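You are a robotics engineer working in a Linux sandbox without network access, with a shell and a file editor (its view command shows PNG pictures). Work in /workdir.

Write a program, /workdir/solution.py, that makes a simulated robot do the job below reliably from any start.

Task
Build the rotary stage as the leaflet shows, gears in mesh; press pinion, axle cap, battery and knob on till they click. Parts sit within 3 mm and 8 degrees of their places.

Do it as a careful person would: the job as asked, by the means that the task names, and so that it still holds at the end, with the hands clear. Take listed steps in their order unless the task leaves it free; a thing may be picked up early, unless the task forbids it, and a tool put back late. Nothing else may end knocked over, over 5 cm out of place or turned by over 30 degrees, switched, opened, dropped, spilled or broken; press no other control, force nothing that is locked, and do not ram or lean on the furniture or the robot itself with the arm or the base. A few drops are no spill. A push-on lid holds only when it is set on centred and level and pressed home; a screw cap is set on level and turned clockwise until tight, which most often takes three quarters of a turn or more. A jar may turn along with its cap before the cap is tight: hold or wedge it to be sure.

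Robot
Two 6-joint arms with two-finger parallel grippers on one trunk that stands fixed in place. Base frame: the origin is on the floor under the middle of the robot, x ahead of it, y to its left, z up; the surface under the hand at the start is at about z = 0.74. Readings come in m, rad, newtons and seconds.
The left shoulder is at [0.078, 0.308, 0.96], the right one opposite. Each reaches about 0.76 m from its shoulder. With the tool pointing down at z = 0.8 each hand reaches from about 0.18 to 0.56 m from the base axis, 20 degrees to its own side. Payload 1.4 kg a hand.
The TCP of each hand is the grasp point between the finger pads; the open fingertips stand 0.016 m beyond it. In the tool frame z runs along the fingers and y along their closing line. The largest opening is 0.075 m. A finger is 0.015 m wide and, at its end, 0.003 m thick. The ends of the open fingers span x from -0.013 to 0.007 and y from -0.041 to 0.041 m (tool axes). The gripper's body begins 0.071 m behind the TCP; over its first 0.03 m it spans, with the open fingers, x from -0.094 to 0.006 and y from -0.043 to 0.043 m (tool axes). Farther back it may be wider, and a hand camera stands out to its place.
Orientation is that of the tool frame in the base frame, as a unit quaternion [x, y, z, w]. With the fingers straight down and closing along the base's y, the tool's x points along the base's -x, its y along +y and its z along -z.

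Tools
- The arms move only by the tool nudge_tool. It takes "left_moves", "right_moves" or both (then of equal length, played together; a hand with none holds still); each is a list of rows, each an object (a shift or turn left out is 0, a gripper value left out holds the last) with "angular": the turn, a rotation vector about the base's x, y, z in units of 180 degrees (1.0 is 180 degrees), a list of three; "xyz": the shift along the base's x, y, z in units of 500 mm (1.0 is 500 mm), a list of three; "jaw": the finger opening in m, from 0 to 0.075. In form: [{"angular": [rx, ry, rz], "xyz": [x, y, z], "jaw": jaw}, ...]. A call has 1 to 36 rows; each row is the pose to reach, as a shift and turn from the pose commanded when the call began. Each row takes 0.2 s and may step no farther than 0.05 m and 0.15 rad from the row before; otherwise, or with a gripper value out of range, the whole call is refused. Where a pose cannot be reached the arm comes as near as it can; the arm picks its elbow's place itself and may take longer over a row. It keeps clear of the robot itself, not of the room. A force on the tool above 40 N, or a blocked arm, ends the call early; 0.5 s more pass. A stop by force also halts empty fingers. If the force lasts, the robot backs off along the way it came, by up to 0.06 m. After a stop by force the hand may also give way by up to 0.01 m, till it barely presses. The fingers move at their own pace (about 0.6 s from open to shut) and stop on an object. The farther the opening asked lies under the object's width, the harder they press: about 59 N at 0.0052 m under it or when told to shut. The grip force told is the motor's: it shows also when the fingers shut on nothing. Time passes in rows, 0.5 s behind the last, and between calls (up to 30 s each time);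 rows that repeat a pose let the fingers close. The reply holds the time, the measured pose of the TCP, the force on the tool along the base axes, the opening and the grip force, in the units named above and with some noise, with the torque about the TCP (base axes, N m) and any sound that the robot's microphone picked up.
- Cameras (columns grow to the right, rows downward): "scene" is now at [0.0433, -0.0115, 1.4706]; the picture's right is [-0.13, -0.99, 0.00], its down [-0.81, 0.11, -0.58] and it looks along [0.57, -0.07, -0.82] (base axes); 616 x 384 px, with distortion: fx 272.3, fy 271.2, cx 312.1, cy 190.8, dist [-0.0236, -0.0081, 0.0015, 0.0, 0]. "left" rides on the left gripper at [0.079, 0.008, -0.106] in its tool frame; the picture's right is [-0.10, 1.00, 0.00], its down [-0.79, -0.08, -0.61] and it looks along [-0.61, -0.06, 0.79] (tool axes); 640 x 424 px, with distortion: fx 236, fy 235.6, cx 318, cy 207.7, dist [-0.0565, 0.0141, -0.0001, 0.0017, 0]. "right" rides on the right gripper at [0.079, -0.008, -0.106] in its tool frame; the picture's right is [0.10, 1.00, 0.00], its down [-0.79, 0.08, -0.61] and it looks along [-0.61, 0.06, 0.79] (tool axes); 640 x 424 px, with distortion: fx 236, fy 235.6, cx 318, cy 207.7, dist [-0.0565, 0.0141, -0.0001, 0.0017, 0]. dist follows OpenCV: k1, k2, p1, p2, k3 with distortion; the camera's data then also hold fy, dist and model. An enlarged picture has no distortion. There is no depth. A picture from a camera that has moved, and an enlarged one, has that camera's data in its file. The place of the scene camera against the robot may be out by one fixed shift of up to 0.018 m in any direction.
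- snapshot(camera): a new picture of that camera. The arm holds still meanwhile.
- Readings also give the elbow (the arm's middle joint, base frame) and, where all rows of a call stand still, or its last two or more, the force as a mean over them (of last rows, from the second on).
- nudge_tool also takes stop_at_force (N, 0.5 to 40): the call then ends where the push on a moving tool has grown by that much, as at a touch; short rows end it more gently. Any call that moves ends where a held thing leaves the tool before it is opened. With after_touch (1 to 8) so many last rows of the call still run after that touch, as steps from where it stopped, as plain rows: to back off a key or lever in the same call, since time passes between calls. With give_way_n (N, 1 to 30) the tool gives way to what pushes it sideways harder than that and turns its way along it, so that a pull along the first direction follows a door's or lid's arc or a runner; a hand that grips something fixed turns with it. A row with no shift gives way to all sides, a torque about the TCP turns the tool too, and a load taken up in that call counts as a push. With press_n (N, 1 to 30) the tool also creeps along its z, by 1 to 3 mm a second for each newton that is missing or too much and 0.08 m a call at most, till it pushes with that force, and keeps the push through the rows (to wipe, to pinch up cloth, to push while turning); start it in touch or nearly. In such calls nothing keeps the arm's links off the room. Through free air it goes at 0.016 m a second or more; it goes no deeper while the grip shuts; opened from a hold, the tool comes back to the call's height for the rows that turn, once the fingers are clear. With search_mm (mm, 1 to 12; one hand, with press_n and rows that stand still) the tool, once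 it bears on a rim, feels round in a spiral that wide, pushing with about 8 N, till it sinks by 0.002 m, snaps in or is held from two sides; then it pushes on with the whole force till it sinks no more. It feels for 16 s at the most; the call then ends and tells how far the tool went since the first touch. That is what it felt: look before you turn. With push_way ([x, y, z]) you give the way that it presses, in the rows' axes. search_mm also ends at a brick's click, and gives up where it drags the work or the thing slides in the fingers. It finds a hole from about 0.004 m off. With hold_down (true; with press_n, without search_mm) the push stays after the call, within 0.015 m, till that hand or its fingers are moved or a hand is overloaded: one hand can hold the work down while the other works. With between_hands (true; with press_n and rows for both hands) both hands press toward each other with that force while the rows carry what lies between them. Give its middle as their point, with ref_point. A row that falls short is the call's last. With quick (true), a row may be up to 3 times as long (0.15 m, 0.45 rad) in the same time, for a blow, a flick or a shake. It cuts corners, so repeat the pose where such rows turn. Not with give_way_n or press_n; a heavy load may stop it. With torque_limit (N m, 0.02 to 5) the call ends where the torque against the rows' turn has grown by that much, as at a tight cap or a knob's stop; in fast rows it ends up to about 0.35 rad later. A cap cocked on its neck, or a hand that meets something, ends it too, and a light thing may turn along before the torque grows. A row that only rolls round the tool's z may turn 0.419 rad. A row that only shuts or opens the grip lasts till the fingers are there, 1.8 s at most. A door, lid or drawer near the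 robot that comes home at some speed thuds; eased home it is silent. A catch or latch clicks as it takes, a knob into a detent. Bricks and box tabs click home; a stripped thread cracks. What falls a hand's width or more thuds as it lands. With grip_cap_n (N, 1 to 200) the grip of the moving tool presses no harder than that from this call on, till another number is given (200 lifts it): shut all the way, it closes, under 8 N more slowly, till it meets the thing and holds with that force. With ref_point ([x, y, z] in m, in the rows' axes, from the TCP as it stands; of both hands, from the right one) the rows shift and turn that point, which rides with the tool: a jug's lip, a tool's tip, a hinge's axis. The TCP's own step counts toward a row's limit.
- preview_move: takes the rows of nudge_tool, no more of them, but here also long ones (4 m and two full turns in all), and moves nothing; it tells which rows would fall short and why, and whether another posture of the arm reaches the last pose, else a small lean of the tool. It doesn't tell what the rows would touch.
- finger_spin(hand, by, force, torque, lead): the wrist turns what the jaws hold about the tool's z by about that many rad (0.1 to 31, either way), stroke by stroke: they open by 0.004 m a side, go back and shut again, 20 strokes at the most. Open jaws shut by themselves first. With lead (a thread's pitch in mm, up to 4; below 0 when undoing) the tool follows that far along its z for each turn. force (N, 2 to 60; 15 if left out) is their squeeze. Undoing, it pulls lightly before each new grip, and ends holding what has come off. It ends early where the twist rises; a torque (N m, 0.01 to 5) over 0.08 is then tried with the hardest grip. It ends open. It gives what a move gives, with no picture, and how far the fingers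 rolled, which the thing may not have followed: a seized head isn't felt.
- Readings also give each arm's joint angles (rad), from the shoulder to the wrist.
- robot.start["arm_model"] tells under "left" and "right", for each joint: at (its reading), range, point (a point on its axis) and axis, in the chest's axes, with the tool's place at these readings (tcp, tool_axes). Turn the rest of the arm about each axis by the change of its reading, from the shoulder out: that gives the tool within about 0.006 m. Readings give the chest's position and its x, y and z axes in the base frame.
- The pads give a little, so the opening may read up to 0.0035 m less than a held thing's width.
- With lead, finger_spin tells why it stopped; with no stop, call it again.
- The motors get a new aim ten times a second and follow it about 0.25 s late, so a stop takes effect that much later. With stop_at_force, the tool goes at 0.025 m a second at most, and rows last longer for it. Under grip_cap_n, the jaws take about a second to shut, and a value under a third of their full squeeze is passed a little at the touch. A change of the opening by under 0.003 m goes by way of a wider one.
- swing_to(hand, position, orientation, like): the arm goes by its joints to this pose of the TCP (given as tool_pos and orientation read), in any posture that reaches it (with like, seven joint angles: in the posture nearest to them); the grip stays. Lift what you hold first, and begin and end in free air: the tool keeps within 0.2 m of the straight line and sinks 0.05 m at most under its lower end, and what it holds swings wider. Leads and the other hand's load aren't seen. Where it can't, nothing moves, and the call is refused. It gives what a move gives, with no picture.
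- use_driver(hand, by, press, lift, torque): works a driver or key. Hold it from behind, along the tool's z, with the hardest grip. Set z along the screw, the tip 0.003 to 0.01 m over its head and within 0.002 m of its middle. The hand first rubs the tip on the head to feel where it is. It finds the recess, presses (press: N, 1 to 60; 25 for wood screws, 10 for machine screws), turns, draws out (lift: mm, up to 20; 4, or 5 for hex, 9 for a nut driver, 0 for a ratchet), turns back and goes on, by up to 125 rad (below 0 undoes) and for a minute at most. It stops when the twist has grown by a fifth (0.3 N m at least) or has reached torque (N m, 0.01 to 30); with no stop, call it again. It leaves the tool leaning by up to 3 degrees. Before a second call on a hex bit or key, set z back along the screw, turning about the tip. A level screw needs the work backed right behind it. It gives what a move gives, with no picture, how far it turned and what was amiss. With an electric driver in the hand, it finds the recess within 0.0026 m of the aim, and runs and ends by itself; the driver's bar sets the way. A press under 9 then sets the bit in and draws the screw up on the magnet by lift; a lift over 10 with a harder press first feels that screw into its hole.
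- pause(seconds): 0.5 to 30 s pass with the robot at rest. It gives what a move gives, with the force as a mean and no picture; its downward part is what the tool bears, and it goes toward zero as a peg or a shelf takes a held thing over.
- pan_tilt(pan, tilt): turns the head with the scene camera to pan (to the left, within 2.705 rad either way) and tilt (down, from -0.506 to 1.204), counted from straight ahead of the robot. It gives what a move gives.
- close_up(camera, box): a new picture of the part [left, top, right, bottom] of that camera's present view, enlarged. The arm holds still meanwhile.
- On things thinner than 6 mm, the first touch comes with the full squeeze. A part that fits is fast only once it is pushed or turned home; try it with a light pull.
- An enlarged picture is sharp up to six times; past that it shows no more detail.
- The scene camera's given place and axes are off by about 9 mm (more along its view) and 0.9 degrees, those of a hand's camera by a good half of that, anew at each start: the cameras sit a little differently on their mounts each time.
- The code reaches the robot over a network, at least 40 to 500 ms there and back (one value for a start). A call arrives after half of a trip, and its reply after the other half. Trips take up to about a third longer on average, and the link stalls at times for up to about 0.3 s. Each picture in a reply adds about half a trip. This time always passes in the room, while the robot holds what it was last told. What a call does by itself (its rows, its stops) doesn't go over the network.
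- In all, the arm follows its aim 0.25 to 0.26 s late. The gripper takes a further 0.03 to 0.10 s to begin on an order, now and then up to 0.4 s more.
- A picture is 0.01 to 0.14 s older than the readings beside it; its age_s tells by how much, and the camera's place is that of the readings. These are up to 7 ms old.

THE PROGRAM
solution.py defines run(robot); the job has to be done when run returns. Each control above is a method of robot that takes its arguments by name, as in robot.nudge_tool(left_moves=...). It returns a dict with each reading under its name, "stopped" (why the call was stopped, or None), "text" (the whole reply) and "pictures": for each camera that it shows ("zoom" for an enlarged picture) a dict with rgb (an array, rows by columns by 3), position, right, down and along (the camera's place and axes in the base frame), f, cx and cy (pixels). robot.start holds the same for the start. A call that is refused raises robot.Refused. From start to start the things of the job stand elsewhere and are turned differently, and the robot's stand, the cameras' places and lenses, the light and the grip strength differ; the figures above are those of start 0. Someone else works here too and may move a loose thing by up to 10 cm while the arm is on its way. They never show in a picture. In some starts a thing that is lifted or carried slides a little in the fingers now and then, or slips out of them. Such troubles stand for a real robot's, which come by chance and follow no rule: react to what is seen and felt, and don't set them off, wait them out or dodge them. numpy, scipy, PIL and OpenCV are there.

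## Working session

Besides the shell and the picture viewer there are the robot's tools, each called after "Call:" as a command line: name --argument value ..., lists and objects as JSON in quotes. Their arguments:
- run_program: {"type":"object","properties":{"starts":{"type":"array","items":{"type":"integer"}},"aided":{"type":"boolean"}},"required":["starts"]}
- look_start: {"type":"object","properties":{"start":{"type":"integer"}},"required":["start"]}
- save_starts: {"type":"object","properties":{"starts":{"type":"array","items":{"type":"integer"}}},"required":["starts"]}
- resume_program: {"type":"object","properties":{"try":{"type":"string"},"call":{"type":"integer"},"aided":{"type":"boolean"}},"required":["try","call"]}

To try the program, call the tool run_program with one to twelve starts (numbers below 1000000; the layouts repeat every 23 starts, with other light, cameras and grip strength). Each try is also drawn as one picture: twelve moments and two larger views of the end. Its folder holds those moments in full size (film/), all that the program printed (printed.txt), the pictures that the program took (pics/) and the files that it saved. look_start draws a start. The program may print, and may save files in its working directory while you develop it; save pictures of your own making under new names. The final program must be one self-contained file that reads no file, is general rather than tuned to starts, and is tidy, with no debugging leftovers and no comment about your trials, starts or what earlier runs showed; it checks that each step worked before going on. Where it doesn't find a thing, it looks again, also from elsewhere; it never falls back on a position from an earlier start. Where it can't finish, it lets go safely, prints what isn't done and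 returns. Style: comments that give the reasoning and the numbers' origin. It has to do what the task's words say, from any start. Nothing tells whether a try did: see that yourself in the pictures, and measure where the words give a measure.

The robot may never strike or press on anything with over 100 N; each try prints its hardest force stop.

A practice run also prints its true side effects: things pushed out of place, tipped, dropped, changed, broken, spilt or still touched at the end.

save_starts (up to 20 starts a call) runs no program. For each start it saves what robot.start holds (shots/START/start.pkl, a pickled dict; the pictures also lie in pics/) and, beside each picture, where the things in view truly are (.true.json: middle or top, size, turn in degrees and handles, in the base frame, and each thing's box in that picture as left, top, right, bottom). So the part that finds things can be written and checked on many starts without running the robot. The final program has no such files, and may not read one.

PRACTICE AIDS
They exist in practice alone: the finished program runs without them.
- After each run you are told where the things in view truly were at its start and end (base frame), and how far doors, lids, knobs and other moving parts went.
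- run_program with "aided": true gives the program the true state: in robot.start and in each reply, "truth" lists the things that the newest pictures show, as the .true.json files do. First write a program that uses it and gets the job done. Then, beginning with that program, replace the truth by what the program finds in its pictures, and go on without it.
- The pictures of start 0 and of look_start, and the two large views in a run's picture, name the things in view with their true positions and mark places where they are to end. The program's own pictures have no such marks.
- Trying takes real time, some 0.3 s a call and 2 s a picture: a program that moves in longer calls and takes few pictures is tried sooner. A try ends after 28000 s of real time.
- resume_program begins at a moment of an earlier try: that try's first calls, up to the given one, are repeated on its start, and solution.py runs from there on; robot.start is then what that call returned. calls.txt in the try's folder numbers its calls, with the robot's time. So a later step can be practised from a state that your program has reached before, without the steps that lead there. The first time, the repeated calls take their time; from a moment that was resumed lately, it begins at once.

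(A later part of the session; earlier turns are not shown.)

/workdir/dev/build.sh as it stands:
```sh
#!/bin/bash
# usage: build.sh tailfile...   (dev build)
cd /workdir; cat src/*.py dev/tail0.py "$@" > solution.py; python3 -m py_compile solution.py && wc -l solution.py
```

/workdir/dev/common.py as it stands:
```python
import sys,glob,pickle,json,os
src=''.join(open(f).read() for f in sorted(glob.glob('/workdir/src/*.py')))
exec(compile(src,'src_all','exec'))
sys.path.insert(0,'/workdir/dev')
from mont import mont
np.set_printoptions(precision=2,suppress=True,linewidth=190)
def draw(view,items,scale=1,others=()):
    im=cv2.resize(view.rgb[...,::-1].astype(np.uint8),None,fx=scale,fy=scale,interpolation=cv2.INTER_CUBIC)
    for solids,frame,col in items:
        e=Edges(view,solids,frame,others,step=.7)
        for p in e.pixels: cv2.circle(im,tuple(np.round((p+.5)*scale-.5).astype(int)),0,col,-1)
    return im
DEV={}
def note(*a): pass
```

```bash
cd /workdir; rm -rf src_028; cp -r src src_028; dev/build.sh; cat dev/summ.py
```

```text
1972 solution.py
"""summ.py RUNPREFIX : anomalies of a batch"""
import sys,glob,re
for d in sorted(glob.glob(f'/workdir/runs/{sys.argv[1]}*')):
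    try: L=open(d+'/notes.txt').read().split('\n')
    except FileNotFoundError: continue
    print('==',d.split('/')[-1],L[-2].split(']')[0]+']',open(d+'/printed.txt').read().strip().split('\n')[-1][:100])
    ats=0;last=''
    def flush():
        if ats>6: print('     ',last,'sights',ats)
    for l in L:
        m=re.match(r'\[\d+\] (\w+) (left|right) tilt (\d+) width (\S+) cost (\S+)',l)
        if m:
            flush();ats=0;last=m.group(0)
            if m.group(4)=='0' or float(m.group(5))>3.5: print('  ',l[:150])
        elif '   at ' in l or ']   at' in l: ats+=1
        sc=re.search(r'(locate \w+|load|inspect (?!pinion 0.00|idler 0.00)\w+|base) (\d\.\d\d)',l)
        if 'TROUBLE' in l or 'Traceback' in l or 'Error' in l or 'not found' in l or ('!!' in l and 'snap' not in l) or 'UNSEEN' in l or 'FINAL' in l or (sc and float(sc.group(2))<0.62): print('  ',l[:190])
    flush()
    import pickle,numpy as np,math
    try: P=pickle.load(open(d+'/log.pkl','rb'))
    except Exception: continue
    T=[r['truth'] for n,k,r in P['log'] if r.get('pictures') and r.get('truth')]
    if not T: continue
    base=[t for tt in T for t in tt if t['name']=='stage base'];b=base[-1];a=math.radians(b['yaw'])
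    R=np.array([[math.cos(a),math.sin(a)],[-math.sin(a),math.cos(a)]])
    S=[('brass bush',0,0,0,0,0),('gear motor',62.53,-2.21,0,0,180),('red pinion',62.53,-2.21,24,7.2,36),('yellow idler gear',46.94,27.1,23.8,15,30),('axle cap',46.94,27.1,34,0,0),('blue drive gear',0,0,24,0,15),*[('roller post',70*math.cos(math.radians(x)),70*math.sin(math.radians(x)),0,0,0) for x in (85,200,312)],('stage battery',-28,-74,0,0,180),('speed knob',79,-79,6,0,0),('stage platter',0,0,39,0,180)]
    out=[];ph=[]
    for name,x,y,z,yaw,per in S:
        c=next(([t for t in tt if t['name']==name] for tt in T[::-1] if sum(t['name']==name for t in tt)>=(3 if 'post' in name else 1)),[])
        if not c: continue
        off=lambda t:np.r_[R@(1e3*(np.array(t['centre'][:2])-b['centre'][:2]))-(x,y),1e3*t['foot_top_z'][0]-752-z]
        t=min(c,key=lambda t:np.linalg.norm(off(t)));e=np.linalg.norm(off(t));dy=(t['yaw']-b['yaw']-yaw+per/2)%per-per/2 if per else 0
        if per in(36,30,15): ph.append(round(dy))
        if e>2.1 or t['tilt']>1 or (per==180 and abs(dy)>2): out.append(f"{name} {np.round(off(t))} tilt {t['tilt']} yaw {dy:.0f}")
    print('   END',out or 'all seated','phases',ph,'base moved',round(1e3*math.dist(base[0]['centre'],b['centre'])))
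```

Call:
run_program --starts '[81,90,82,74,87,70]' --aided true

```text
start 81: the program ran to its end; ended at 878 s after 455 calls; force stops 0; side effects: none; picture: runs/029_start81/film.png
truly, at the start (base frame, m): roller post middle [0.313, 0.013, 0.764], turned -169.0 degrees; roller post middle [0.259, 0.094, 0.764], turned 124.0 degrees; roller post middle [0.341, -0.024, 0.764], turned 58.0 degrees; brass bush middle [0.491, 0.22, 0.752], turned 81.0 degrees; gear motor middle [0.604, -0.089, 0.756], turned -99.0 degrees; yellow idler gear middle [0.713, -0.204, 0.745], turned 106.0 degrees; blue drive gear middle [0.714, -0.007, 0.752], turned 10.0 degrees; stage platter middle [0.346, 0.259, 0.759], turned -36.0 degrees; red pinion middle [0.51, -0.173, 0.749], turned 17.0 degrees; axle cap middle [0.402, -0.101, 0.746], turned 24.0 degrees; stage battery middle [0.575, -0.273, 0.752], turned -22.0 degrees; speed knob middle [0.542, -0.12, 0.748], turned 83.0 degrees; platter rest middle [0.346, 0.259, 0.75], turned -46.0 degrees; stage base middle [0.476, 0.045, 0.767], turned -45.0 degrees
truly, at the end (base frame, m): roller post middle [0.529, 0.089, 0.776], turned 52.0 degrees; roller post middle [0.412, 0.074, 0.776], turned 165.0 degrees; roller post middle [0.472, -0.026, 0.776], turned 17.0 degrees; brass bush middle [0.476, 0.044, 0.764], turned 171.0 degrees; gear motor middle [0.519, -0.001, 0.768], turned -45.0 degrees; yellow idler gear middle [0.529, 0.031, 0.781], turned 165.0 degrees; blue drive gear middle [0.476, 0.044, 0.788], turned -30.0 degrees; stage platter middle [0.476, 0.044, 0.799], turned 135.0 degrees; red pinion middle [0.519, -0.001, 0.785], turned 99.0 degrees; axle cap middle [0.528, 0.031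, 0.792], turned 43.0 degrees; stage battery middle [0.404, 0.012, 0.764], turned -46.0 degrees; speed knob middle [0.476, -0.067, 0.767], turned 91.0 degrees; platter rest middle [0.346, 0.259, 0.75], turned -45.0 degrees
The rotary stage is built.

start 90: the program ran to its end; ended at 395 s after 184 calls; force stops 0; side effects: none; picture: runs/029_start90/film.png
truly, at the start (base frame, m): roller post middle [0.533, 0.381, 0.764], turned 15.0 degrees; roller post middle [0.393, 0.218, 0.764], turned 124.0 degrees; roller post middle [0.444, -0.142, 0.764], turned 112.0 degrees; brass bush middle [0.477, 0.279, 0.752], turned -80.0 degrees; gear motor middle [0.53, -0.298, 0.756], turned -13.0 degrees; yellow idler gear middle [0.474, -0.211, 0.745], turned 86.0 degrees; blue drive gear middle [0.752, -0.172, 0.752], turned 12.0 degrees; stage platter middle [0.628, 0.236, 0.759], turned -75.0 degrees; red pinion middle [0.716, -0.009, 0.749], turned 112.0 degrees; axle cap middle [0.405, -0.22, 0.746], turned 156.0 degrees; stage battery middle [0.593, -0.365, 0.752], turned -95.0 degrees; speed knob middle [0.427, 0.133, 0.748], turned -130.0 degrees; platter rest middle [0.628, 0.236, 0.75], turned -85.0 degrees; stage base middle [0.568, -0.005, 0.767], turned -90.0 degrees; beech test block middle [0.463, -0.745, 0.757], turned -85.0 degrees
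truly, at the end (base frame, m): roller post middle [0.533, 0.381, 0.764], turned 15.0 degrees; roller post middle [0.393, 0.218, 0.764], turned 124.0 degrees; roller post middle [0.444, -0.142, 0.764], turned 112.0 degrees; brass bush middle [0.568, -0.005, 0.764], turned -39.0 degrees; gear motor middle [0.566, -0.067, 0.768], turned -90.0 degrees; yellow idler gear middle [0.474, -0.211, 0.745], turned 86.0 degrees; blue drive gear middle [0.752, -0.172, 0.752], turned 12.0 degrees; stage platter middle [0.628, 0.236, 0.759], turned -75.0 degrees; red pinion middle [0.742, -0.037, 0.758], turned -14.0 degrees; axle cap middle [0.405, -0.22, 0.746], turned 156.0 degrees; stage battery middle [0.593, -0.365, 0.752], turned -95.0 degrees; speed knob middle [0.427, 0.133, 0.748], turned -130.0 degrees; beech test block middle [0.463, -0.745, 0.757], turned -85.0 degrees; bouillon box middle [0.563, -0.745, 0.756], turned -96.0 degrees
no hand can get at the pinion; looking again
no hand can get at the pinion; looking again
no hand can get at the pinion; looking again
no hand can get at the pinion; looking again
no hand can get at the pinion; looking again
no hand can get at the pinion; looking again
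no hand can get at the pinion; looking again
no hand can get at the pinion; looking again
no hand can get at the pinion; looking again
gave up on the pinion. Not fitted: pinion, idler, cap, gear, post, post, post, battery, knob, platter

start 82: the program ran to its end; ended at 719 s after 435 calls; force stops 0; side effects: none; picture: runs/029_start82/film.png
truly, at the start (base frame, m): roller post middle [0.264, 0.052, 0.764], turned 78.0 degrees; roller post middle [0.307, -0.02, 0.764], turned -12.0 degrees; brass bush middle [0.482, 0.24, 0.752], turned -106.0 degrees; gear motor middle [0.245, 0.157, 0.756], turned 160.0 degrees; yellow idler gear middle [0.491, -0.031, 0.745], turned 166.0 degrees; blue drive gear middle [0.586, -0.185, 0.752], turned 115.0 degrees; stage platter middle [0.291, 0.325, 0.759], turned -35.0 degrees; red pinion middle [0.7, -0.069, 0.749], turned 36.0 degrees; axle cap middle [0.383, -0.051, 0.746], turned 69.0 degrees; stage battery middle [0.566, 0.02, 0.752], turned -83.0 degrees; speed knob middle [0.553, -0.058, 0.748], turned 19.0 degrees; stage base middle [0.405, 0.115, 0.767], turned -45.0 degrees; platter rest middle [0.291, 0.325, 0.75], turned -45.0 degrees; rotary stage leaflet middle [0.587, 0.409, 0.873], turned -38.0 degrees
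truly, at the end (base frame, m): roller post middle [0.401, 0.045, 0.776], turned 108.0 degrees; roller post middle [0.342, 0.145, 0.776], turned 77.0 degrees; brass bush middle [0.406, 0.115, 0.764], turned -147.0 degrees; gear motor middle [0.448, 0.069, 0.768], turned -45.0 degrees; yellow idler gear middle [0.457, 0.101, 0.781], turned -105.0 degrees; blue drive gear middle [0.405, 0.115, 0.788], turned 150.0 degrees; stage platter middle [0.406, 0.115, 0.799], turned -45.0 degrees; red pinion middle [0.448, 0.069, 0.785], turned 63.0 degrees; axle cap middle [0.458, 0.101, 0.792], turned 140.0 degrees; stage battery middle [0.333, 0.083, 0.764], turned -45.0 degrees; speed knob middle [0.405, 0.004, 0.767], turned 68.0 degrees; platter rest middle [0.291, 0.325, 0.75], turned -44.0 degrees; rotary stage leaflet middle [0.587, 0.409, 0.873], turned -38.0 degrees
The rotary stage is built.

start 74: the program ran to its end; ended at 690 s after 447 calls; force stops 0; side effects: none; picture: runs/029_start74/film.png
truly, at the start (base frame, m): roller post middle [0.433, 0.255, 0.764], turned 151.0 degrees; roller post middle [0.436, 0.399, 0.764], turned 91.0 degrees; roller post middle [0.389, 0.183, 0.764], turned -22.0 degrees; brass bush middle [0.393, 0.299, 0.752], turned 139.0 degrees; gear motor middle [0.348, -0.08, 0.756], turned 18.0 degrees; yellow idler gear middle [0.669, -0.199, 0.745], turned -54.0 degrees; blue drive gear middle [0.5, -0.316, 0.752], turned 162.0 degrees; stage platter middle [0.585, 0.275, 0.759], turned -77.0 degrees; red pinion middle [0.397, -0.16, 0.749], turned -106.0 degrees; axle cap middle [0.642, -0.253, 0.746], turned -75.0 degrees; stage battery middle [0.747, -0.264, 0.752], turned 60.0 degrees; speed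 knob middle [0.587, -0.166, 0.748], turned 141.0 degrees; stage base middle [0.518, 0.045, 0.767], turned -90.0 degrees; platter rest middle [0.585, 0.275, 0.75], turned -87.0 degrees; beech test block middle [0.413, -0.695, 0.757], turned -85.0 degrees; bouillon box middle [0.513, -0.695, 0.756], turned -96.0 degrees
truly, at the end (base frame, m): roller post middle [0.466, -0.002, 0.776], turned -90.0 degrees; roller post middle [0.495, 0.111, 0.776], turned -168.0 degrees; roller post middle [0.588, 0.039, 0.776], turned -2.0 degrees; brass bush middle [0.518, 0.046, 0.764], turned 129.0 degrees; gear motor middle [0.515, -0.017, 0.768], turned -90.0 degrees; yellow idler gear middle [0.545, -0.002, 0.781], turned -60.0 degrees; blue drive gear middle [0.518, 0.046, 0.788], turned -150.0 degrees; stage platter middle [0.519, 0.046, 0.799], turned -90.0 degrees; red pinion middle [0.515, -0.017, 0.785], turned -54.0 degrees; axle cap middle [0.545, -0.002, 0.792], turned -55.0 degrees; stage battery middle [0.444, 0.073, 0.764], turned 90.0 degrees; speed knob middle [0.439, -0.034, 0.767], turned 113.0 degrees; beech test block middle [0.413, -0.695, 0.757], turned -85.0 degrees; bouillon box middle [0.513, -0.695, 0.756], turned -96.0 degrees
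truly, parts that move: brown carton left bottom flap turns from 90 (shut) to 0 (open) degrees: 0 at the start, 0 to 0 on the way, 0 at the end
The rotary stage is built.

start 87: the program ran to its end; ended at 1388 s after 801 calls; force stops 2, the hardest at 49 N; side effects: none; picture: runs/029_start87/film.png
truly, at the start (base frame, m): roller post middle [0.475, 0.123, 0.764], turned -78.0 degrees; roller post middle [0.46, 0.049, 0.764], turned 103.0 degrees; roller post middle [0.47, -0.065, 0.764], turned 112.0 degrees; brass bush middle [0.482, 0.195, 0.752], turned -76.0 degrees; gear motor middle [0.572, -0.361, 0.756], turned -82.0 degrees; yellow idler gear middle [0.727, -0.357, 0.745], turned 172.0 degrees; blue drive gear middle [0.721, -0.223, 0.752], turned -180.0 degrees; stage platter middle [0.673, 0.17, 0.759], turned -80.0 degrees; red pinion middle [0.645, -0.413, 0.749], turned -140.0 degrees; axle cap middle [0.525, -0.264, 0.746], turned -165.0 degrees; stage battery middle [0.501, -0.343, 0.752], turned 12.0 degrees; speed knob middle [0.464, -0.235, 0.748], turned 26.0 degrees; beech test block middle [0.513, -0.795, 0.757], turned -85.0 degrees; stage base middle [0.618, -0.055, 0.767], turned -90.0 degrees; platter rest middle [0.673, 0.17, 0.75], turned -90.0 degrees; bouillon box middle [0.613, -0.795, 0.756], turned -96.0 degrees
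truly, at the end (base frame, m): roller post middle [0.688, -0.06, 0.776], turned -177.0 degrees; roller post middle [0.643, -0.051, 0.762], turned 146.0 degrees; roller post middle [0.595, 0.011, 0.776], turned -145.0 degrees; brass bush middle [0.618, -0.055, 0.764], turned -64.0 degrees; gear motor middle [0.617, -0.118, 0.768], turned -90.0 degrees; yellow idler gear middle [0.645, -0.102, 0.781], turned -175.0 degrees; blue drive gear middle [0.618, -0.054, 0.788], turned 163.0 degrees; stage platter middle [0.673, 0.17, 0.759], turned -80.0 degrees; red pinion middle [0.617, -0.118, 0.785], turned -126.0 degrees; axle cap middle [0.646, -0.102, 0.792], turned -63.0 degrees; stage battery middle [0.501, -0.343, 0.752], turned 12.0 degrees; speed knob middle [0.464, -0.235, 0.748], turned 26.0 degrees
the bush doesn't go into its seat; looking again
the post doesn't sit on its seat; looking again
the right camera doesn't show the post where it was; looking again
the right arm falls short of the post; looking again
the right arm falls short of the post; looking again
the right camera doesn't find the base; looking again
no hand can get at the post; looking again
no hand can get at the post; looking again
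no hand can get at the post; looking again
no hand can get at the post; looking again
no hand can get at the post; looking again
no hand can get at the post; looking again
 np.max((high - low) * (0.5, 0.78)))
           ~~~~~~~~~~~~^^^^^^^^^^^^^^^^^^^^^^^^^^^^^^^^^^^^^^^^^^^^^^^^^^^^^^^^^^^^^^
  File "solution.py", line 653, in enlarge
    return View(self.call("close_up", camera=camera, box=box)["pictures"]["zoom"])
                ~~~~~~~~~^^^^^^^^^^^^^^^^^^^^^^^^^^^^^^^^^^^^
  File "solution.py", line 634, in call
    reply = getattr(self.robot, name)(**arguments)
  File "solution.py", line 1945, in call
    if DEV['n']>DEV.get('cap',800): raise RuntimeError('call cap')
                                    ^^^^^^^^^^^^^^^^^^^^^^^^^^^^^^
RuntimeError: call cap

start 70: the program ran to its end; ended at 760 s after 453 calls; force stops 0; side effects: none; picture: runs/029_start70/film.png
truly, at the start (base frame, m): roller post middle [0.305, 0.264, 0.764], turned 5.0 degrees; roller post middle [0.311, 0.437, 0.764], turned -68.0 degrees; roller post middle [0.632, 0.115, 0.764], turned 12.0 degrees; brass bush middle [0.601, 0.059, 0.752], turned 165.0 degrees; gear motor middle [0.31, 0.203, 0.756], turned -130.0 degrees; yellow idler gear middle [0.418, -0.248, 0.745], turned 39.0 degrees; blue drive gear middle [0.601, -0.109, 0.752], turned 179.0 degrees; stage platter middle [0.483, 0.347, 0.759], turned -92.0 degrees; red pinion middle [0.547, -0.268, 0.749], turned 111.0 degrees; axle cap middle [0.655, 0.004, 0.746], turned 31.0 degrees; stage battery middle [0.346, -0.139, 0.752], turned -94.0 degrees; speed knob middle [0.325, 0.144, 0.748], turned -63.0 degrees; stage base middle [0.468, 0.095, 0.767], turned -90.0 degrees; platter rest middle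 [0.483, 0.347, 0.75], turned -102.0 degrees
truly, at the end (base frame, m): roller post middle [0.444, 0.161, 0.776], turned -64.0 degrees; roller post middle [0.538, 0.089, 0.776], turned 132.0 degrees; roller post middle [0.416, 0.048, 0.776], turned -28.0 degrees; brass bush middle [0.468, 0.095, 0.764], turned 105.0 degrees; gear motor middle [0.466, 0.032, 0.768], turned -90.0 degrees; yellow idler gear middle [0.495, 0.048, 0.781], turned 61.0 degrees; blue drive gear middle [0.468, 0.095, 0.788], turned -150.0 degrees; stage platter middle [0.469, 0.095, 0.799], turned -90.0 degrees; red pinion middle [0.466, 0.032, 0.785], turned 162.0 degrees; axle cap middle [0.495, 0.048, 0.792], turned -19.0 degrees; stage battery middle [0.394, 0.123, 0.764], turned -90.0 degrees; speed knob middle [0.389, 0.016, 0.767], turned -154.0 degrees; beech test block middle [0.363, -0.645, 0.757], turned -85.0 degrees; bouillon box middle [0.463, -0.645, 0.756], turned -96.0 degrees; platter rest middle [0.483, 0.346, 0.75], turned -102.0 degrees; brown carton left bottom flap middle [0.373, -0.845, 0.748], turned to 0.0 degrees (shut 90.0, open 0.0)
truly, parts that move: brown carton left bottom flap turns from 90 (shut) to 0 (open) degrees: 0 at the start, 0 to 0 on the way, 0 at the end
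the right camera doesn't show the idler where it was; looking again
The rotary stage is built.
```

```bash
cd /workdir; python3 dev/summ.py 029 | cut -c1-220 | head -120
```

```text
== 029_start70 [453] The rotary stage is built.
      [29] bush left tilt 33 width 18 cost 1.3 sights 7
      [97] pinion right tilt 10 width 34.8 cost 0.2 sights 8
   [138]   locate idler 0.08 moved [19.9 40.6 -0.3] yaw -5.9 lean 0
   [138] TROUBLE the right camera doesn't show the idler where it was 
      [148] idler right tilt 27 width 40.8 cost 0.5 sights 7
      [183] cap right tilt 46 width 16 cost 2.4 sights 12
   END all seated phases [-7, -14, 0] base moved 0
== 029_start74 [447] The rotary stage is built.
      [60] motor right tilt 27 width 36 cost 0.5 sights 8
   [323] battery right tilt 58 width 0 cost 7.6 goal [   9.7 -164.7    0. ] 11 angles [   4.5   80.6   34.5   14.5  -22.1 -102.4]
      [350] battery right tilt 33 width 21 cost 0.7 sights 8
   END all seated phases [-7, -15, 0] base moved 0
== 029_start81 [455] The rotary stage is built.
      [96] pinion right tilt 20 width 34.8 cost 0.5 sights 7
      [133] idler right tilt 46 width 40.8 cost 2.2 sights 7
      [169] cap left tilt 20 width 16 cost 1.0 sights 8
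   [209] gear right tilt 52 width 0 cost 6.7 goal [-26.6 -70.1   0. ] 5 angles [  19.7   78.8   35.1   12.8    5.3 -102.8]
      [359] battery right tilt 20 width 21 cost 0.3 sights 7
   END all seated phases [-7, -15, 0] base moved 0
== 029_start82 [435] The rotary stage is built.
   [96] pinion right tilt 46 width 34.8 cost 5.7 goal [62.5 -2.2 24. ] lean 0 angles [19.  79.7 21.7 31.4  4.7  3.7]
   [99] pinion right tilt 45 width 0 cost 5.9 goal [-32.9 -67.4   0. ] 5 angles [ 15.7  70.5  43.9  19.2   2.6 -88.3]
   [367]   inspect idler 0.55 22.0 [ 0.  -0.1  0.5] [ 0.4 -0.6 -2. ]
      [373] knob right tilt 20 width 21 cost 0.3 sights 8
   END all seated phases [-7, -15, 0] base moved 0
== 029_start87 ] RuntimeError: call cap
   [156] TROUBLE the bush doesn't go into its seat 
      [30] bush right tilt 42 width 18 cost 1.9 sights 53
   [214]    !! nudge_tool stopped in row 7 (right hand): the force on the tool changed by as much as was asked; the commanded pose now lies on the row's line, as far along as the tool got
   [226]    !! nudge_tool stopped in row 7 (right hand): the force on the tool changed by as much as was asked; the commanded pose now lies on the row's line, as far along as the tool got
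   [228]    !! nudge_tool stopped in row 4 (right hand): the force on the tool changed by as much as was asked; the commanded pose now lies on the row's line, as far along as the tool got
   [230]    !! nudge_tool stopped in row 4 (right hand): the force on the tool changed by as much as was asked; the commanded pose now lies on the row's line, as far along as the tool got
   [234]    !! nudge_tool stopped in row 4 (right hand): the force on the tool changed by as much as was asked; the commanded pose now lies on the row's line, as far along as the tool got
   [236]    !! nudge_tool stopped in row 4 (right hand): the force on the tool changed by as much as was asked; the commanded pose now lies on the row's line, as far along as the tool got
   [238]    !! nudge_tool stopped in row 4 (right hand): the force on the tool changed by as much as was asked; the commanded pose now lies on the row's line, as far along as the tool got
   [240]    !! nudge_tool stopped in row 5 (right hand): the force on the tool changed by as much as was asked; the commanded pose now lies on the row's line, as far along as the tool got
   [244]    !! nudge_tool stopped in row 5 (right hand): the force on the tool changed by as much as was asked; the commanded pose now lies on the row's line, as far along as the tool got
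   [246]    !! nudge_tool stopped in row 4 (right hand): the force on the tool changed by as much as was asked; the commanded pose now lies on the row's line, as far along as the tool got
   [248]    !! nudge_tool stopped in row 4 (right hand): the force on the tool changed by as much as was asked; the commanded pose now lies on the row's line, as far along as the tool got
   [250]    !! nudge_tool stopped in row 4 (right hand): the force on the tool changed by as much as was asked; the commanded pose now lies on the row's line, as far along as the tool got
   [252]    !! nudge_tool stopped in row 5 (right hand): the force on the tool changed by as much as was asked; the commanded pose now lies on the row's line, as far along as the tool got
   [269]    !! nudge_tool stopped in row 11 (right hand): the force on the tool changed by as much as was asked; the commanded pose now lies on the row's line, as far along as the tool got
      [176] bush right tilt 46 width 18 cost 2.0 sights 39
   [301]    !! nudge_tool stopped in row 3 (right hand): the held thing left the tool; the commanded pose is now the measured one
      [340] idler right tilt 46 width 40.8 cost 2.2 sights 7
   [463]   base 0.28 15.0 [-0.5 -0.   0.3  2.5 -0.  -3.1]
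   [463]   at [-1.  -0.3  2. ] turn [-0.2  0.2 -0.1] F [ 9.4  5.2 -2. ] w 18.7 UNSEEN 
   [466]   inspect pinion 0.24 47.0 [-0.8  0.4  0.4] [-0.4  0.8 -4.9]
   [466]   inspect idler 0.29 56.0 [ 0.6 -0.2  0.1] [-0.8  0.3 13.9]
   [466]   inspect post 0.10 6.0 [ 0.1  0.  -0.6] [-0.1  0.4 -0. ]
   [466] TROUBLE the post doesn't sit on its seat 
   [485]   locate post 0.05 moved [0. 0. 0.] yaw -0.0 lean 0
   [485] TROUBLE the right camera doesn't show the post where it was 
   [495] post right tilt 50 width 20 cost 5.9 goal [ 6.1 69.7  0. ] lean 0 angles [ 24.   66.6  41.5  19.3 -11.2  -6. ]
   [498] post right tilt 50 width 20 cost 5.9 goal [ 6.1 69.7  0. ] lean 0 angles [ 24.   66.6  41.5  19.4 -11.2  -6. ]
   [508] TROUBLE the right arm falls short of the post 
   [518] post right tilt 53 width 20 cost 6.6 goal [ 6.1 69.7  0. ] lean 0 angles [16.  69.7 36.4 22.8 25.9 25.2]
   [521] post right tilt 56 width 20 cost 6.6 goal [ 6.1 69.7  0. ] lean 0 angles [15.6 67.8 42.4 15.7 27.3 24.1]
   [531] TROUBLE the right arm falls short of the post 
   [541] post right tilt 56 width 20 cost 7.5 goal [ 6.1 69.7  0. ] lean 0 angles [ 46.4  59.7  55.4  70.9 -56.1 -98.2]
   [544] post right tilt 56 width 20 cost 7.5 goal [ 6.1 69.7  0. ] lean 0 angles [ 46.4  59.7  55.3  71.  -56.1 -98.2]
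   [565]   at [-6.3 11.3 12.9] turn [ 2.7  1.8 -0.3] F [7.8 2.1 8.1] w 18.5 UNSEEN 
   [589]    !! nudge_tool stopped in row 3 (right hand): the force on the tool passed its limit at 48 N (the readings are from after the stop); the commanded pose is now the measured one
   [591]    !! nudge_tool stopped in row 3 (right hand): the force on the tool passed its limit at 49 N (the readings are from after the stop); the commanded pose is now the measured one
   [595]   base 0.00 0.0 [0. 0. 0. 0. 0. 0.]
   [595]   at [-3.1 -8.5 71.4] turn [-8.5 -7.8  0. ] F [ 1.9  2.1 -1.4] w 18.7 UNSEEN 
   [595] TROUBLE the right camera doesn't find the base 
   [597]    !! nudge_tool right hand out of reach, approached as far as the arm can: row 17 (row 17: joint 4 at its end (1 is at the shoulder); short by 0.003 m and 0.052 rad)
   [598]    !! nudge_tool right hand out of reach, approached as far as the arm can: row 1 (row 1: joint 4, 6 at its end (1 is at the shoulder); short by 0.003 m and 0.052 rad)
      [544] post right tilt 56 width 20 cost 7.5 sights 14
   [628] post right tilt 53 width 20 cost 5.3 goal [ 6.1 69.7  0. ] lean 0 angles [37.5 58.2 60.8 18.7 38.8 41.3]
   [631] post right tilt 53 width 20 cost 5.3 goal [ 6.1 69.7  0. ] lean 0 angles [37.5 58.1 60.8 18.8 38.8 41.3]
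   [653]   at [ 1.5  2.7 -1.3] turn [ 0.6 -0.1 -0.4] F [4.3 3.9 5.6] w 18.5 UNSEEN 
   [657]   inspect pinion 0.42 84.0 [ 0.3 -0.4  1.2] [1.1 1.4 5.6]
   [668] post right tilt 50 width 20 cost 5.6 goal [ -45. -165.  -12.] lean 0 angles [-23.1  63.4  56.4   9.2  17.1  18.6]
   [671] post right tilt 38 width 20 cost 5.7 goal [ -34.3 -146.5   -2. ] lean 90 angles [-21.7  72.4  30.8  37.4  12.7  20.6]
   [747] TROUBLE no hand can get at the post 
   [758] TROUBLE no hand can get at the post 
   [767] TROUBLE no hand can get at the post 
   [778] TROUBLE no hand can get at the post 
   [789] TROUBLE no hand can get at the post 
   [800] TROUBLE no hand can get at the post 
   [801] Traceback (most recent call last):
       if DEV['n']>DEV.get('cap',800): raise RuntimeError('call cap')
   RuntimeError: call cap
   END ['roller post [-51.  77.  -4.] tilt 90 yaw 0', 'stage battery [316. -43. -12.] tilt 0 yaw -78', 'speed knob [101. -75. -18.] tilt 0 yaw 0', 'stage platter [-225.   55.  -40.] tilt 0 yaw 10'] phases [-7, -10, -2] b
== 029_start90 [184] gave up on the pinion. Not fitted: pinion, idler, cap, gear, post, post, post, battery, knob, platte
      [64] motor right tilt 27 width 36 cost 0.5 sights 7
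   [100] pinion right tilt 45 width 0 cost 8.6 goal [133.2 -68.9   0. ] 9 angles [ 20.3  81.   24.7  26.7   3.6 -98.4]
   [128] TROUBLE no hand can get at the pinion 
   [135] TROUBLE no hand can get at the pinion 
   [142] TROUBLE no hand can get at the pinion 
   [149] TROUBLE no hand can get at the pinion 
   [156] TROUBLE no hand can get at the pinion 
   [163] TROUBLE no hand can get at the pinion 
   [170] TROUBLE no hand can get at the pinion 
   [177] TROUBLE no hand can get at the pinion 
   [184] TROUBLE no hand can get at the pinion 
   END ['red pinion [-31. 176. -42.] tilt 90 yaw -3', 'yellow idler gear [ 159. -121.  -36.] tilt 0 yaw 11', 'axle cap [ 168. -190.  -46.] tilt 0 yaw 0', 'blue drive gear [167. 184. -36.] tilt 0 yaw -3', 'roller post [ 1
```

```bash
cd /workdir; awk -F'[][]' '$2>=19 && $2<=85' runs/029_start87/notes.txt | cut -c1-170 | head -70
```

```text
[30] right taught 4 [-2.3 16.1  1.6 -0.6 -0.3  0.1  3.   0.6 -3.   0.  -0.   0.2  0.2  0.   0.  -0.2 -0.1 -0.1] mount [-6.4 -4.1  7.2]
[30] bush right tilt 42 width 18 cost 1.9 goal [0. 0. 0.] lean 0 angles [50.7 71.  35.9 27.7 -0.9  2.6]
[33]   locate bush 0.98 moved [-5.2  0.7  4.3] yaw -0.0 lean 1
[35]   locate bush 0.99 moved [-0.7 -2.1  1.1] yaw -0.0 lean 0
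[37]   locate bush 0.97 moved [0.6 0.2 0.1] yaw 0.0 lean 0
[37]   miss [-1.2 -0.5 -2.2] push 1.8
[39]   locate bush 0.97 moved [-0.4  0.2  0.1] yaw 0.0 lean 0
[39]   miss [-0.8  0.4  0.1] push 2.1
[40]   gripped 16.8 37.4
[43]   load 0.84 slid [-2.9  0.5  3.5] turn [ 0.2  3.3 -0.2] views 1
[44]   at [-1.2  5.2 60.6] turn [-3.2 -1.8  0.5] F [0.3 0.3 1.3] w 16.8  
[44]       truth-est [ 2.2 -6.2  2.4] tilt 0 yaw -16.0
[46]   at [ 1.5 -0.4 37. ] turn [-0.3 -0.3 -0.2] F [ 4.   1.  -1.9] w 16.8  
[46]       truth-est [ 2.5 -6.6  2. ] tilt 3 yaw -16.0
[48]   at [ 0.7  1.  38.9] turn [ 0.3 -0.  -0.1] F [ 3.9  2.4 -1.4] w 16.8  
[48]       truth-est [ 2.3 -7.   1.1] tilt 4 yaw -16.0
[50]   at [ 0.1  2.  36.8] turn [ 0.4  0.1 -0.1] F [-2.5 -1.   0.6] w 16.8  
[50]       truth-est [ 2.9 -7.   1.2] tilt 4 yaw -16.0
[52]   at [ 0.2  1.7 34.5] turn [ 0.3  0.1 -0.2] F [-4.2 -1.7  1.2] w 16.8  
[52]       truth-est [ 2.8 -6.7  1.5] tilt 4 yaw -16.0
[54]   at [-1.   4.  34.5] turn [ 0.9  0.3 -0.1] F [-0.1 -0.5  2.6] w 16.8  
[54]       truth-est [ 3.  -7.   1.5] tilt 5 yaw -16.0
[56]   at [-1.4  4.8 34.5] turn [ 1.8  0.8 -0.1] F [3.2 1.7 1.3] w 16.8  
[56]       truth-est [ 3.4 -6.8  0.5] tilt 6 yaw -16.0
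[58]   at [-2.   5.  33.8] turn [ 2.1  1.  -0.1] F [2.6 0.7 1.2] w 16.8  
[58]       truth-est [ 3.  -7.   0.2] tilt 6 yaw -16.0
[60]   at [-2.5  5.7 32.1] turn [ 2.3  1.1 -0. ] F [0.5 0.7 3. ] w 16.8  
[60]       truth-est [ 3.5 -7.7  0.9] tilt 6 yaw -16.0
[63]   load 0.89 slid [-0.3  0.   0.7] turn [ 0.2  0.3 -0.2] views 1
[64]   at [-1.3  2.9 59.6] turn [ 0.4 -0.  -0.1] F [-2.4  0.4 -1.2] w 16.8  
[64]       truth-est [ 3.3 -6.9  1.4] tilt 4 yaw -16.0
[66]   at [-0.6 -1.3 46.6] turn [-0.2  0.   0.1] F [ 0.5 -1.2  1.5] w 16.8  
[66]       truth-est [ 3.6 -7.7  1.4] tilt 4 yaw -16.0
[68]   at [-0.7 -0.1 38.8] turn [-0.2  0.1  0.1] F [-0.9 -0.2  1.4] w 16.8  
[68]       truth-est [ 2.7 -6.9  1.2] tilt 4 yaw -16.0
[70]   at [-1.8  2.7 34.3] turn [0.4 0.4 0.1] F [0.6 0.4 2.5] w 16.8  
[70]       truth-est [ 2.8 -7.7  1.7] tilt 5 yaw -16.0
[72]   at [-2.2  4.2 34.2] turn [1.4 0.8 0. ] F [2.5 1.7 1.5] w 16.8  
[72]       truth-est [ 3.2 -7.2  0.8] tilt 6 yaw -16.0
[74]   at [-2.3  4.4 34.2] turn [1.5 0.9 0. ] F [-0.6  0.5  3.9] w 16.8  
[74]       truth-est [ 3.3 -7.4  0.8] tilt 6 yaw -16.0
[76]   at [ 0.5  0.  34.2] turn [1.5 1.1 0.2] F [-4.2 -3.   1.7] w 16.8  
[76]       truth-est [ 3.5 -8.   0.8] tilt 6 yaw -16.0
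[78]   at [ 0.1  0.7 34.2] turn [1.6 1.2 0.2] F [-5.9 -2.6  5.5] w 16.8  
[78]       truth-est [ 3.9 -7.7  0.8] tilt 6 yaw -15.0
[80]   at [ 0.4  0.7 34.3] turn [ 2.1  1.1 -0. ] F [-4.  -1.9  2.8] w 16.8  
[80]       truth-est [ 3.6 -7.7  0.7] tilt 6 yaw -16.0
[82]   at [ 0.1  1.1 34.3] turn [2.1 1.2 0. ] F [-4.7 -2.5  3.8] w 16.8  
[82]       truth-est [ 3.9 -8.1  0.7] tilt 6 yaw -15.0
[84]   at [ 0.8  0.3 34.3] turn [2.1 1.2 0. ] F [-4.4 -1.8  3.8] w 16.6  
[84]       truth-est [ 3.2 -8.3  0.7] tilt 6 yaw -15.0
```

```bash
cd /workdir; awk -F'[][]' '$2>=176 && $2<=302' runs/029_start87/notes.txt | grep -v '!!' | cut -c1-130 | awk 'NR<32 || NR>78'
```

```text
[176] bush right tilt 46 width 18 cost 2.0 goal [0. 0. 0.] lean 0 angles [49.1 69.  42.1 19.9  7.3 10.6]
[179]   locate bush 0.98 moved [-5.   0.4  3.2] yaw 0.0 lean 1
[181]   locate bush 1.00 moved [ 1.1 -0.   1.4] yaw -0.0 lean 0
[183]   locate bush 0.99 moved [-0.2 -0.2  0.3] yaw -0.0 lean 0
[183]   miss [ 1.2 -0.1  1.2] push 1.3
[184]   gripped 16.8 43.0
[188]   load 0.92 slid [-0.9  0.3  1.5] turn [ 0.1  3.5 -0.2] views 1
[189]   at [ 3.  -0.8 58.4] turn [-1.  -3.3 -0.5] F [ 0.  -0.6  0.7] w 16.8  
[189]       truth-est [ 3.  -1.2  1.6] tilt 1 yaw 25.0
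[191]   at [-3.5  1.  42.3] turn [ 0.3 -0.   0.8] F [2.8 1.7 1. ] w 16.8  
[191]       truth-est [ 3.5 -1.  -0.3] tilt 4 yaw 26.0
[193]   at [-0.4  1.9 40.5] turn [-0.1  0.1  0.2] F [-6.  -1.7  0.8] w 16.8  
[193]       truth-est [ 3.4 -0.9  0.5] tilt 4 yaw 25.0
[195]   at [-0.4  0.7 35.9] turn [-0.5  0.3 -0.3] F [ 4.8  0.7 -1.1] w 16.8  
[195]       truth-est [ 3.4 -0.7  0.1] tilt 4 yaw 25.0
[197]   at [-1.1  2.6 36. ] turn [ 0.6  0.8 -0.2] F [-2.3 -1.1  0.5] w 16.8  
[197]       truth-est [ 4.1 -1.6  0. ] tilt 5 yaw 25.0
[199]   at [-1.6  3.8 36.2] turn [ 0.9  1.  -0.1] F [2.9 1.1 2.9] w 16.8  
[199]       truth-est [ 3.6 -0.8 -0.2] tilt 5 yaw 25.0
[201]   at [-1.7  3.9 36.3] turn [ 1.5  1.4 -0.1] F [4.1 0.5 2. ] w 16.8  
[201]       truth-est [ 3.7 -0.9 -0.3] tilt 6 yaw 25.0
[203]   at [-1.9  4.  36.3] turn [1.7 1.9 0.1] F [4.5 0.9 4.2] w 16.8  
[203]       truth-est [ 3.9 -1.  -0.3] tilt 7 yaw 25.0
[205]   at [-0.6 -0.2 35.5] turn [1.5 1.7 0.1] F [-5.6 -1.5  2.7] w 16.8  
[205]       truth-est [ 4.6 -1.8 -0.5] tilt 6 yaw 25.0
[207]   at [-0.7 -0.3 35.4] turn [1.8 2.  0.3] F [-6.5 -1.3  2.5] w 16.8  
[207]       truth-est [ 4.7 -1.7 -0.4] tilt 7 yaw 26.0
[209]   at [-1.8  0.3 35.1] turn [2.2 2.2 0.6] F [-3.9  0.6  1.9] w 16.8  
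[209]       truth-est [ 3.8 -1.3 -0.1] tilt 7 yaw 26.0
[211]   at [-2.5  0.5 34. ] turn [2.3 2.2 0.7] F [-2.6 -0.2  2.7] w 16.8  
[211]       truth-est [ 4.5 -1.5 -1. ] tilt 7 yaw 26.0
[262]       truth-est [ 2.  -0.5  0.1] tilt 1 yaw 26.0
[264]   at [-0.5  0.4 38.9] turn [-0.1 -0.1  0.1] F [-0.4 -0.2 -0.9] w 16.8  
[264]       truth-est [ 1.5 -0.4  0.1] tilt 1 yaw 26.0
[266]   at [-1.5  0.7 34.9] turn [-0.2  0.1  0.3] F [-4.1 -1.1  0.9] w 16.8  
[266]       truth-est [ 1.5 -0.7  0.1] tilt 1 yaw 26.0
[268]   at [-1.5  0.4 32.7] turn [-0.2  0.2  0.3] F [1.2 0.7 1.3] w 16.8  
[268]       truth-est [ 1.5 -0.4  0.3] tilt 1 yaw 26.0
[270]   base 0.75 568.5 [-0.  -0.1  0.1 -0.3 -0.2  0. ]
[270]   at [-1.8  0.5 -0.1] turn [-0.3  0.4  0.4] F [3.8 0.3 1.5] w 16.8  stopped in row 11 (right hand): the force on the tool ch
[270]       truth-est [ 1.8 -0.5  0.1] tilt 1 yaw 26.0
[273]   inspect bush 0.68 86.0 [-0.3 -0.1  0.1] [-0.5 -0.7 -0. ]
[273]       truth-est [0. 0. 0.] tilt 0 yaw 26.0
[280] motor right tilt 33 width 36 cost 0.7 goal [62.5 -2.2  0. ] lean 0 angles [-8.  45.1 80.9 18.6  8.2 16.7]
[283]   locate motor 0.84 moved [ 2.1 -1.3 -2.2] yaw 8.8 lean 0
[285]   locate motor 0.89 moved [0.9 0.6 0.1] yaw 8.6 lean 0
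[287]   locate motor 0.90 moved [ 0.  -0.1 -0.2] yaw 8.6 lean 0
[287]   miss [ 0.3 -1.3 -0.4] push 2.2
[288]   gripped 34.8 56.0
[291]   load 0.94 slid [-0.  -0.2 -1. ] turn [ 0.1 -0.6 -0.8] views 1
[292]   at [-2.3 -0.9 37. ] turn [ 0.7 -0.6  1.2] F [0.7 0.1 0.7] w 34.8  
[292]       truth-est [-0.2  0.1 -0. ] tilt 1 yaw 1.0
[294]   at [ 0.7  0.8 17.8] turn [ 0.  -0.2 -0. ] F [-1.6 -1.6  0.6] w 34.8  
[294]       truth-est [-0.2 -0.6 -0.8] tilt 1 yaw 0.0
[296]   at [0.5 0.  8.6] turn [-0.2  0.   0. ] F [0.6 0.3 0.2] w 34.8  
[296]       truth-est [ 0.   0.2 -0.6] tilt 1 yaw 0.0
[298]   at [0.1 1.  0.1] turn [0.1 0.1 0. ] F [1.5 1.  8.1] w 34.8  
[298]       truth-est [-0.6 -0.7 -0.1] tilt 1 yaw 0.0
[302]   inspect motor 0.88 190.0 [0.1 0.  0. ] [ 1.  -0.1 -0.6]
[302]       truth-est [-0.5  0.2  0. ] tilt 0 yaw 0.0
```

```bash
cd /workdir/dev; python3 show.py 029_start87 3 600 39 43 63 183 188 261
```

```text
Traceback (most recent call last):
  File "/workdir/dev/show.py", line 20, in <module>
    d,L=load(sys.argv[1]);mont([overlay(d,L,int(n)) for n in sys.argv[4:]],'/workdir/pics/m.png',int(sys.argv[2]),int(sys.argv[3]))
                                ~~~~~~~^^^^^^^^^^^^
  File "/workdir/dev/show.py", line 13, in overlay
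    j=view_of(d,n);v=View(j);im=cv2.resize((255*(j['rgb'][...,::-1]/255.)**gamma).astype(np.uint8),None,fx=scale,fy=scale,interpolation=cv2.INTER_CUBIC)
  File "/workdir/dev/show.py", line 11, in view_of
    f=FILES[d][n][0];j=json.load(open(f[:-4]+'.json'));j['rgb']=cv2.imread(f)[...,::-1].copy();return j
      ~~~~~~~~^^^
KeyError: 261
```

```bash
cd /workdir/dev; grep -h " load" ../runs/029_start87/notes.txt | cut -c1-100 | head -12; python3 show.py 029_start87 3 600 39 43 63 183 188 $(grep " load" ../runs/029_start87/notes.txt | awk -F'[][]' '$2>250 && $2<266{print $2}')
```

```text
[43]   load 0.84 slid [-2.9  0.5  3.5] turn [ 0.2  3.3 -0.2] views 1
[63]   load 0.89 slid [-0.3  0.   0.7] turn [ 0.2  0.3 -0.2] views 1
[87]   load 0.87 slid [-0.1 -0.   0.2] turn [ 0.2  0.1 -0.2] views 1
[113]   load 0.86 slid [-0.2 -0.   0.4] turn [ 0.1 -0.1 -0.1] views 1
[135]   load 0.89 slid [ 0. -0. -0.] turn [ 0.2 -0.2 -0.2] views 1
[158]   load 0.95 slid [ 1.1  0.1 -1.8] turn [-0.   2.   0.1] views 1
[188]   load 0.92 slid [-0.9  0.3  1.5] turn [ 0.1  3.5 -0.2] views 1
[218]   load 0.96 slid [ 0.3 -0.  -0.2] turn [ 0.1  1.1 -0.1] views 1
[255]   load 0.97 slid [ 0.8 -0.2 -2.7] turn [ 0.  -0.9 -0. ] views 1
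[291]   load 0.94 slid [-0.  -0.2 -1. ] turn [ 0.1 -0.6 -0.8] views 1
[321]   load 0.81 slid [-0.8  0.2  0.1] turn [ 0.6 -0.4  0. ] views 1
[351]   load 0.85 slid [-0.9  0.  -0.8] turn [ 0.3 -0.2 -0.1] views 1
```

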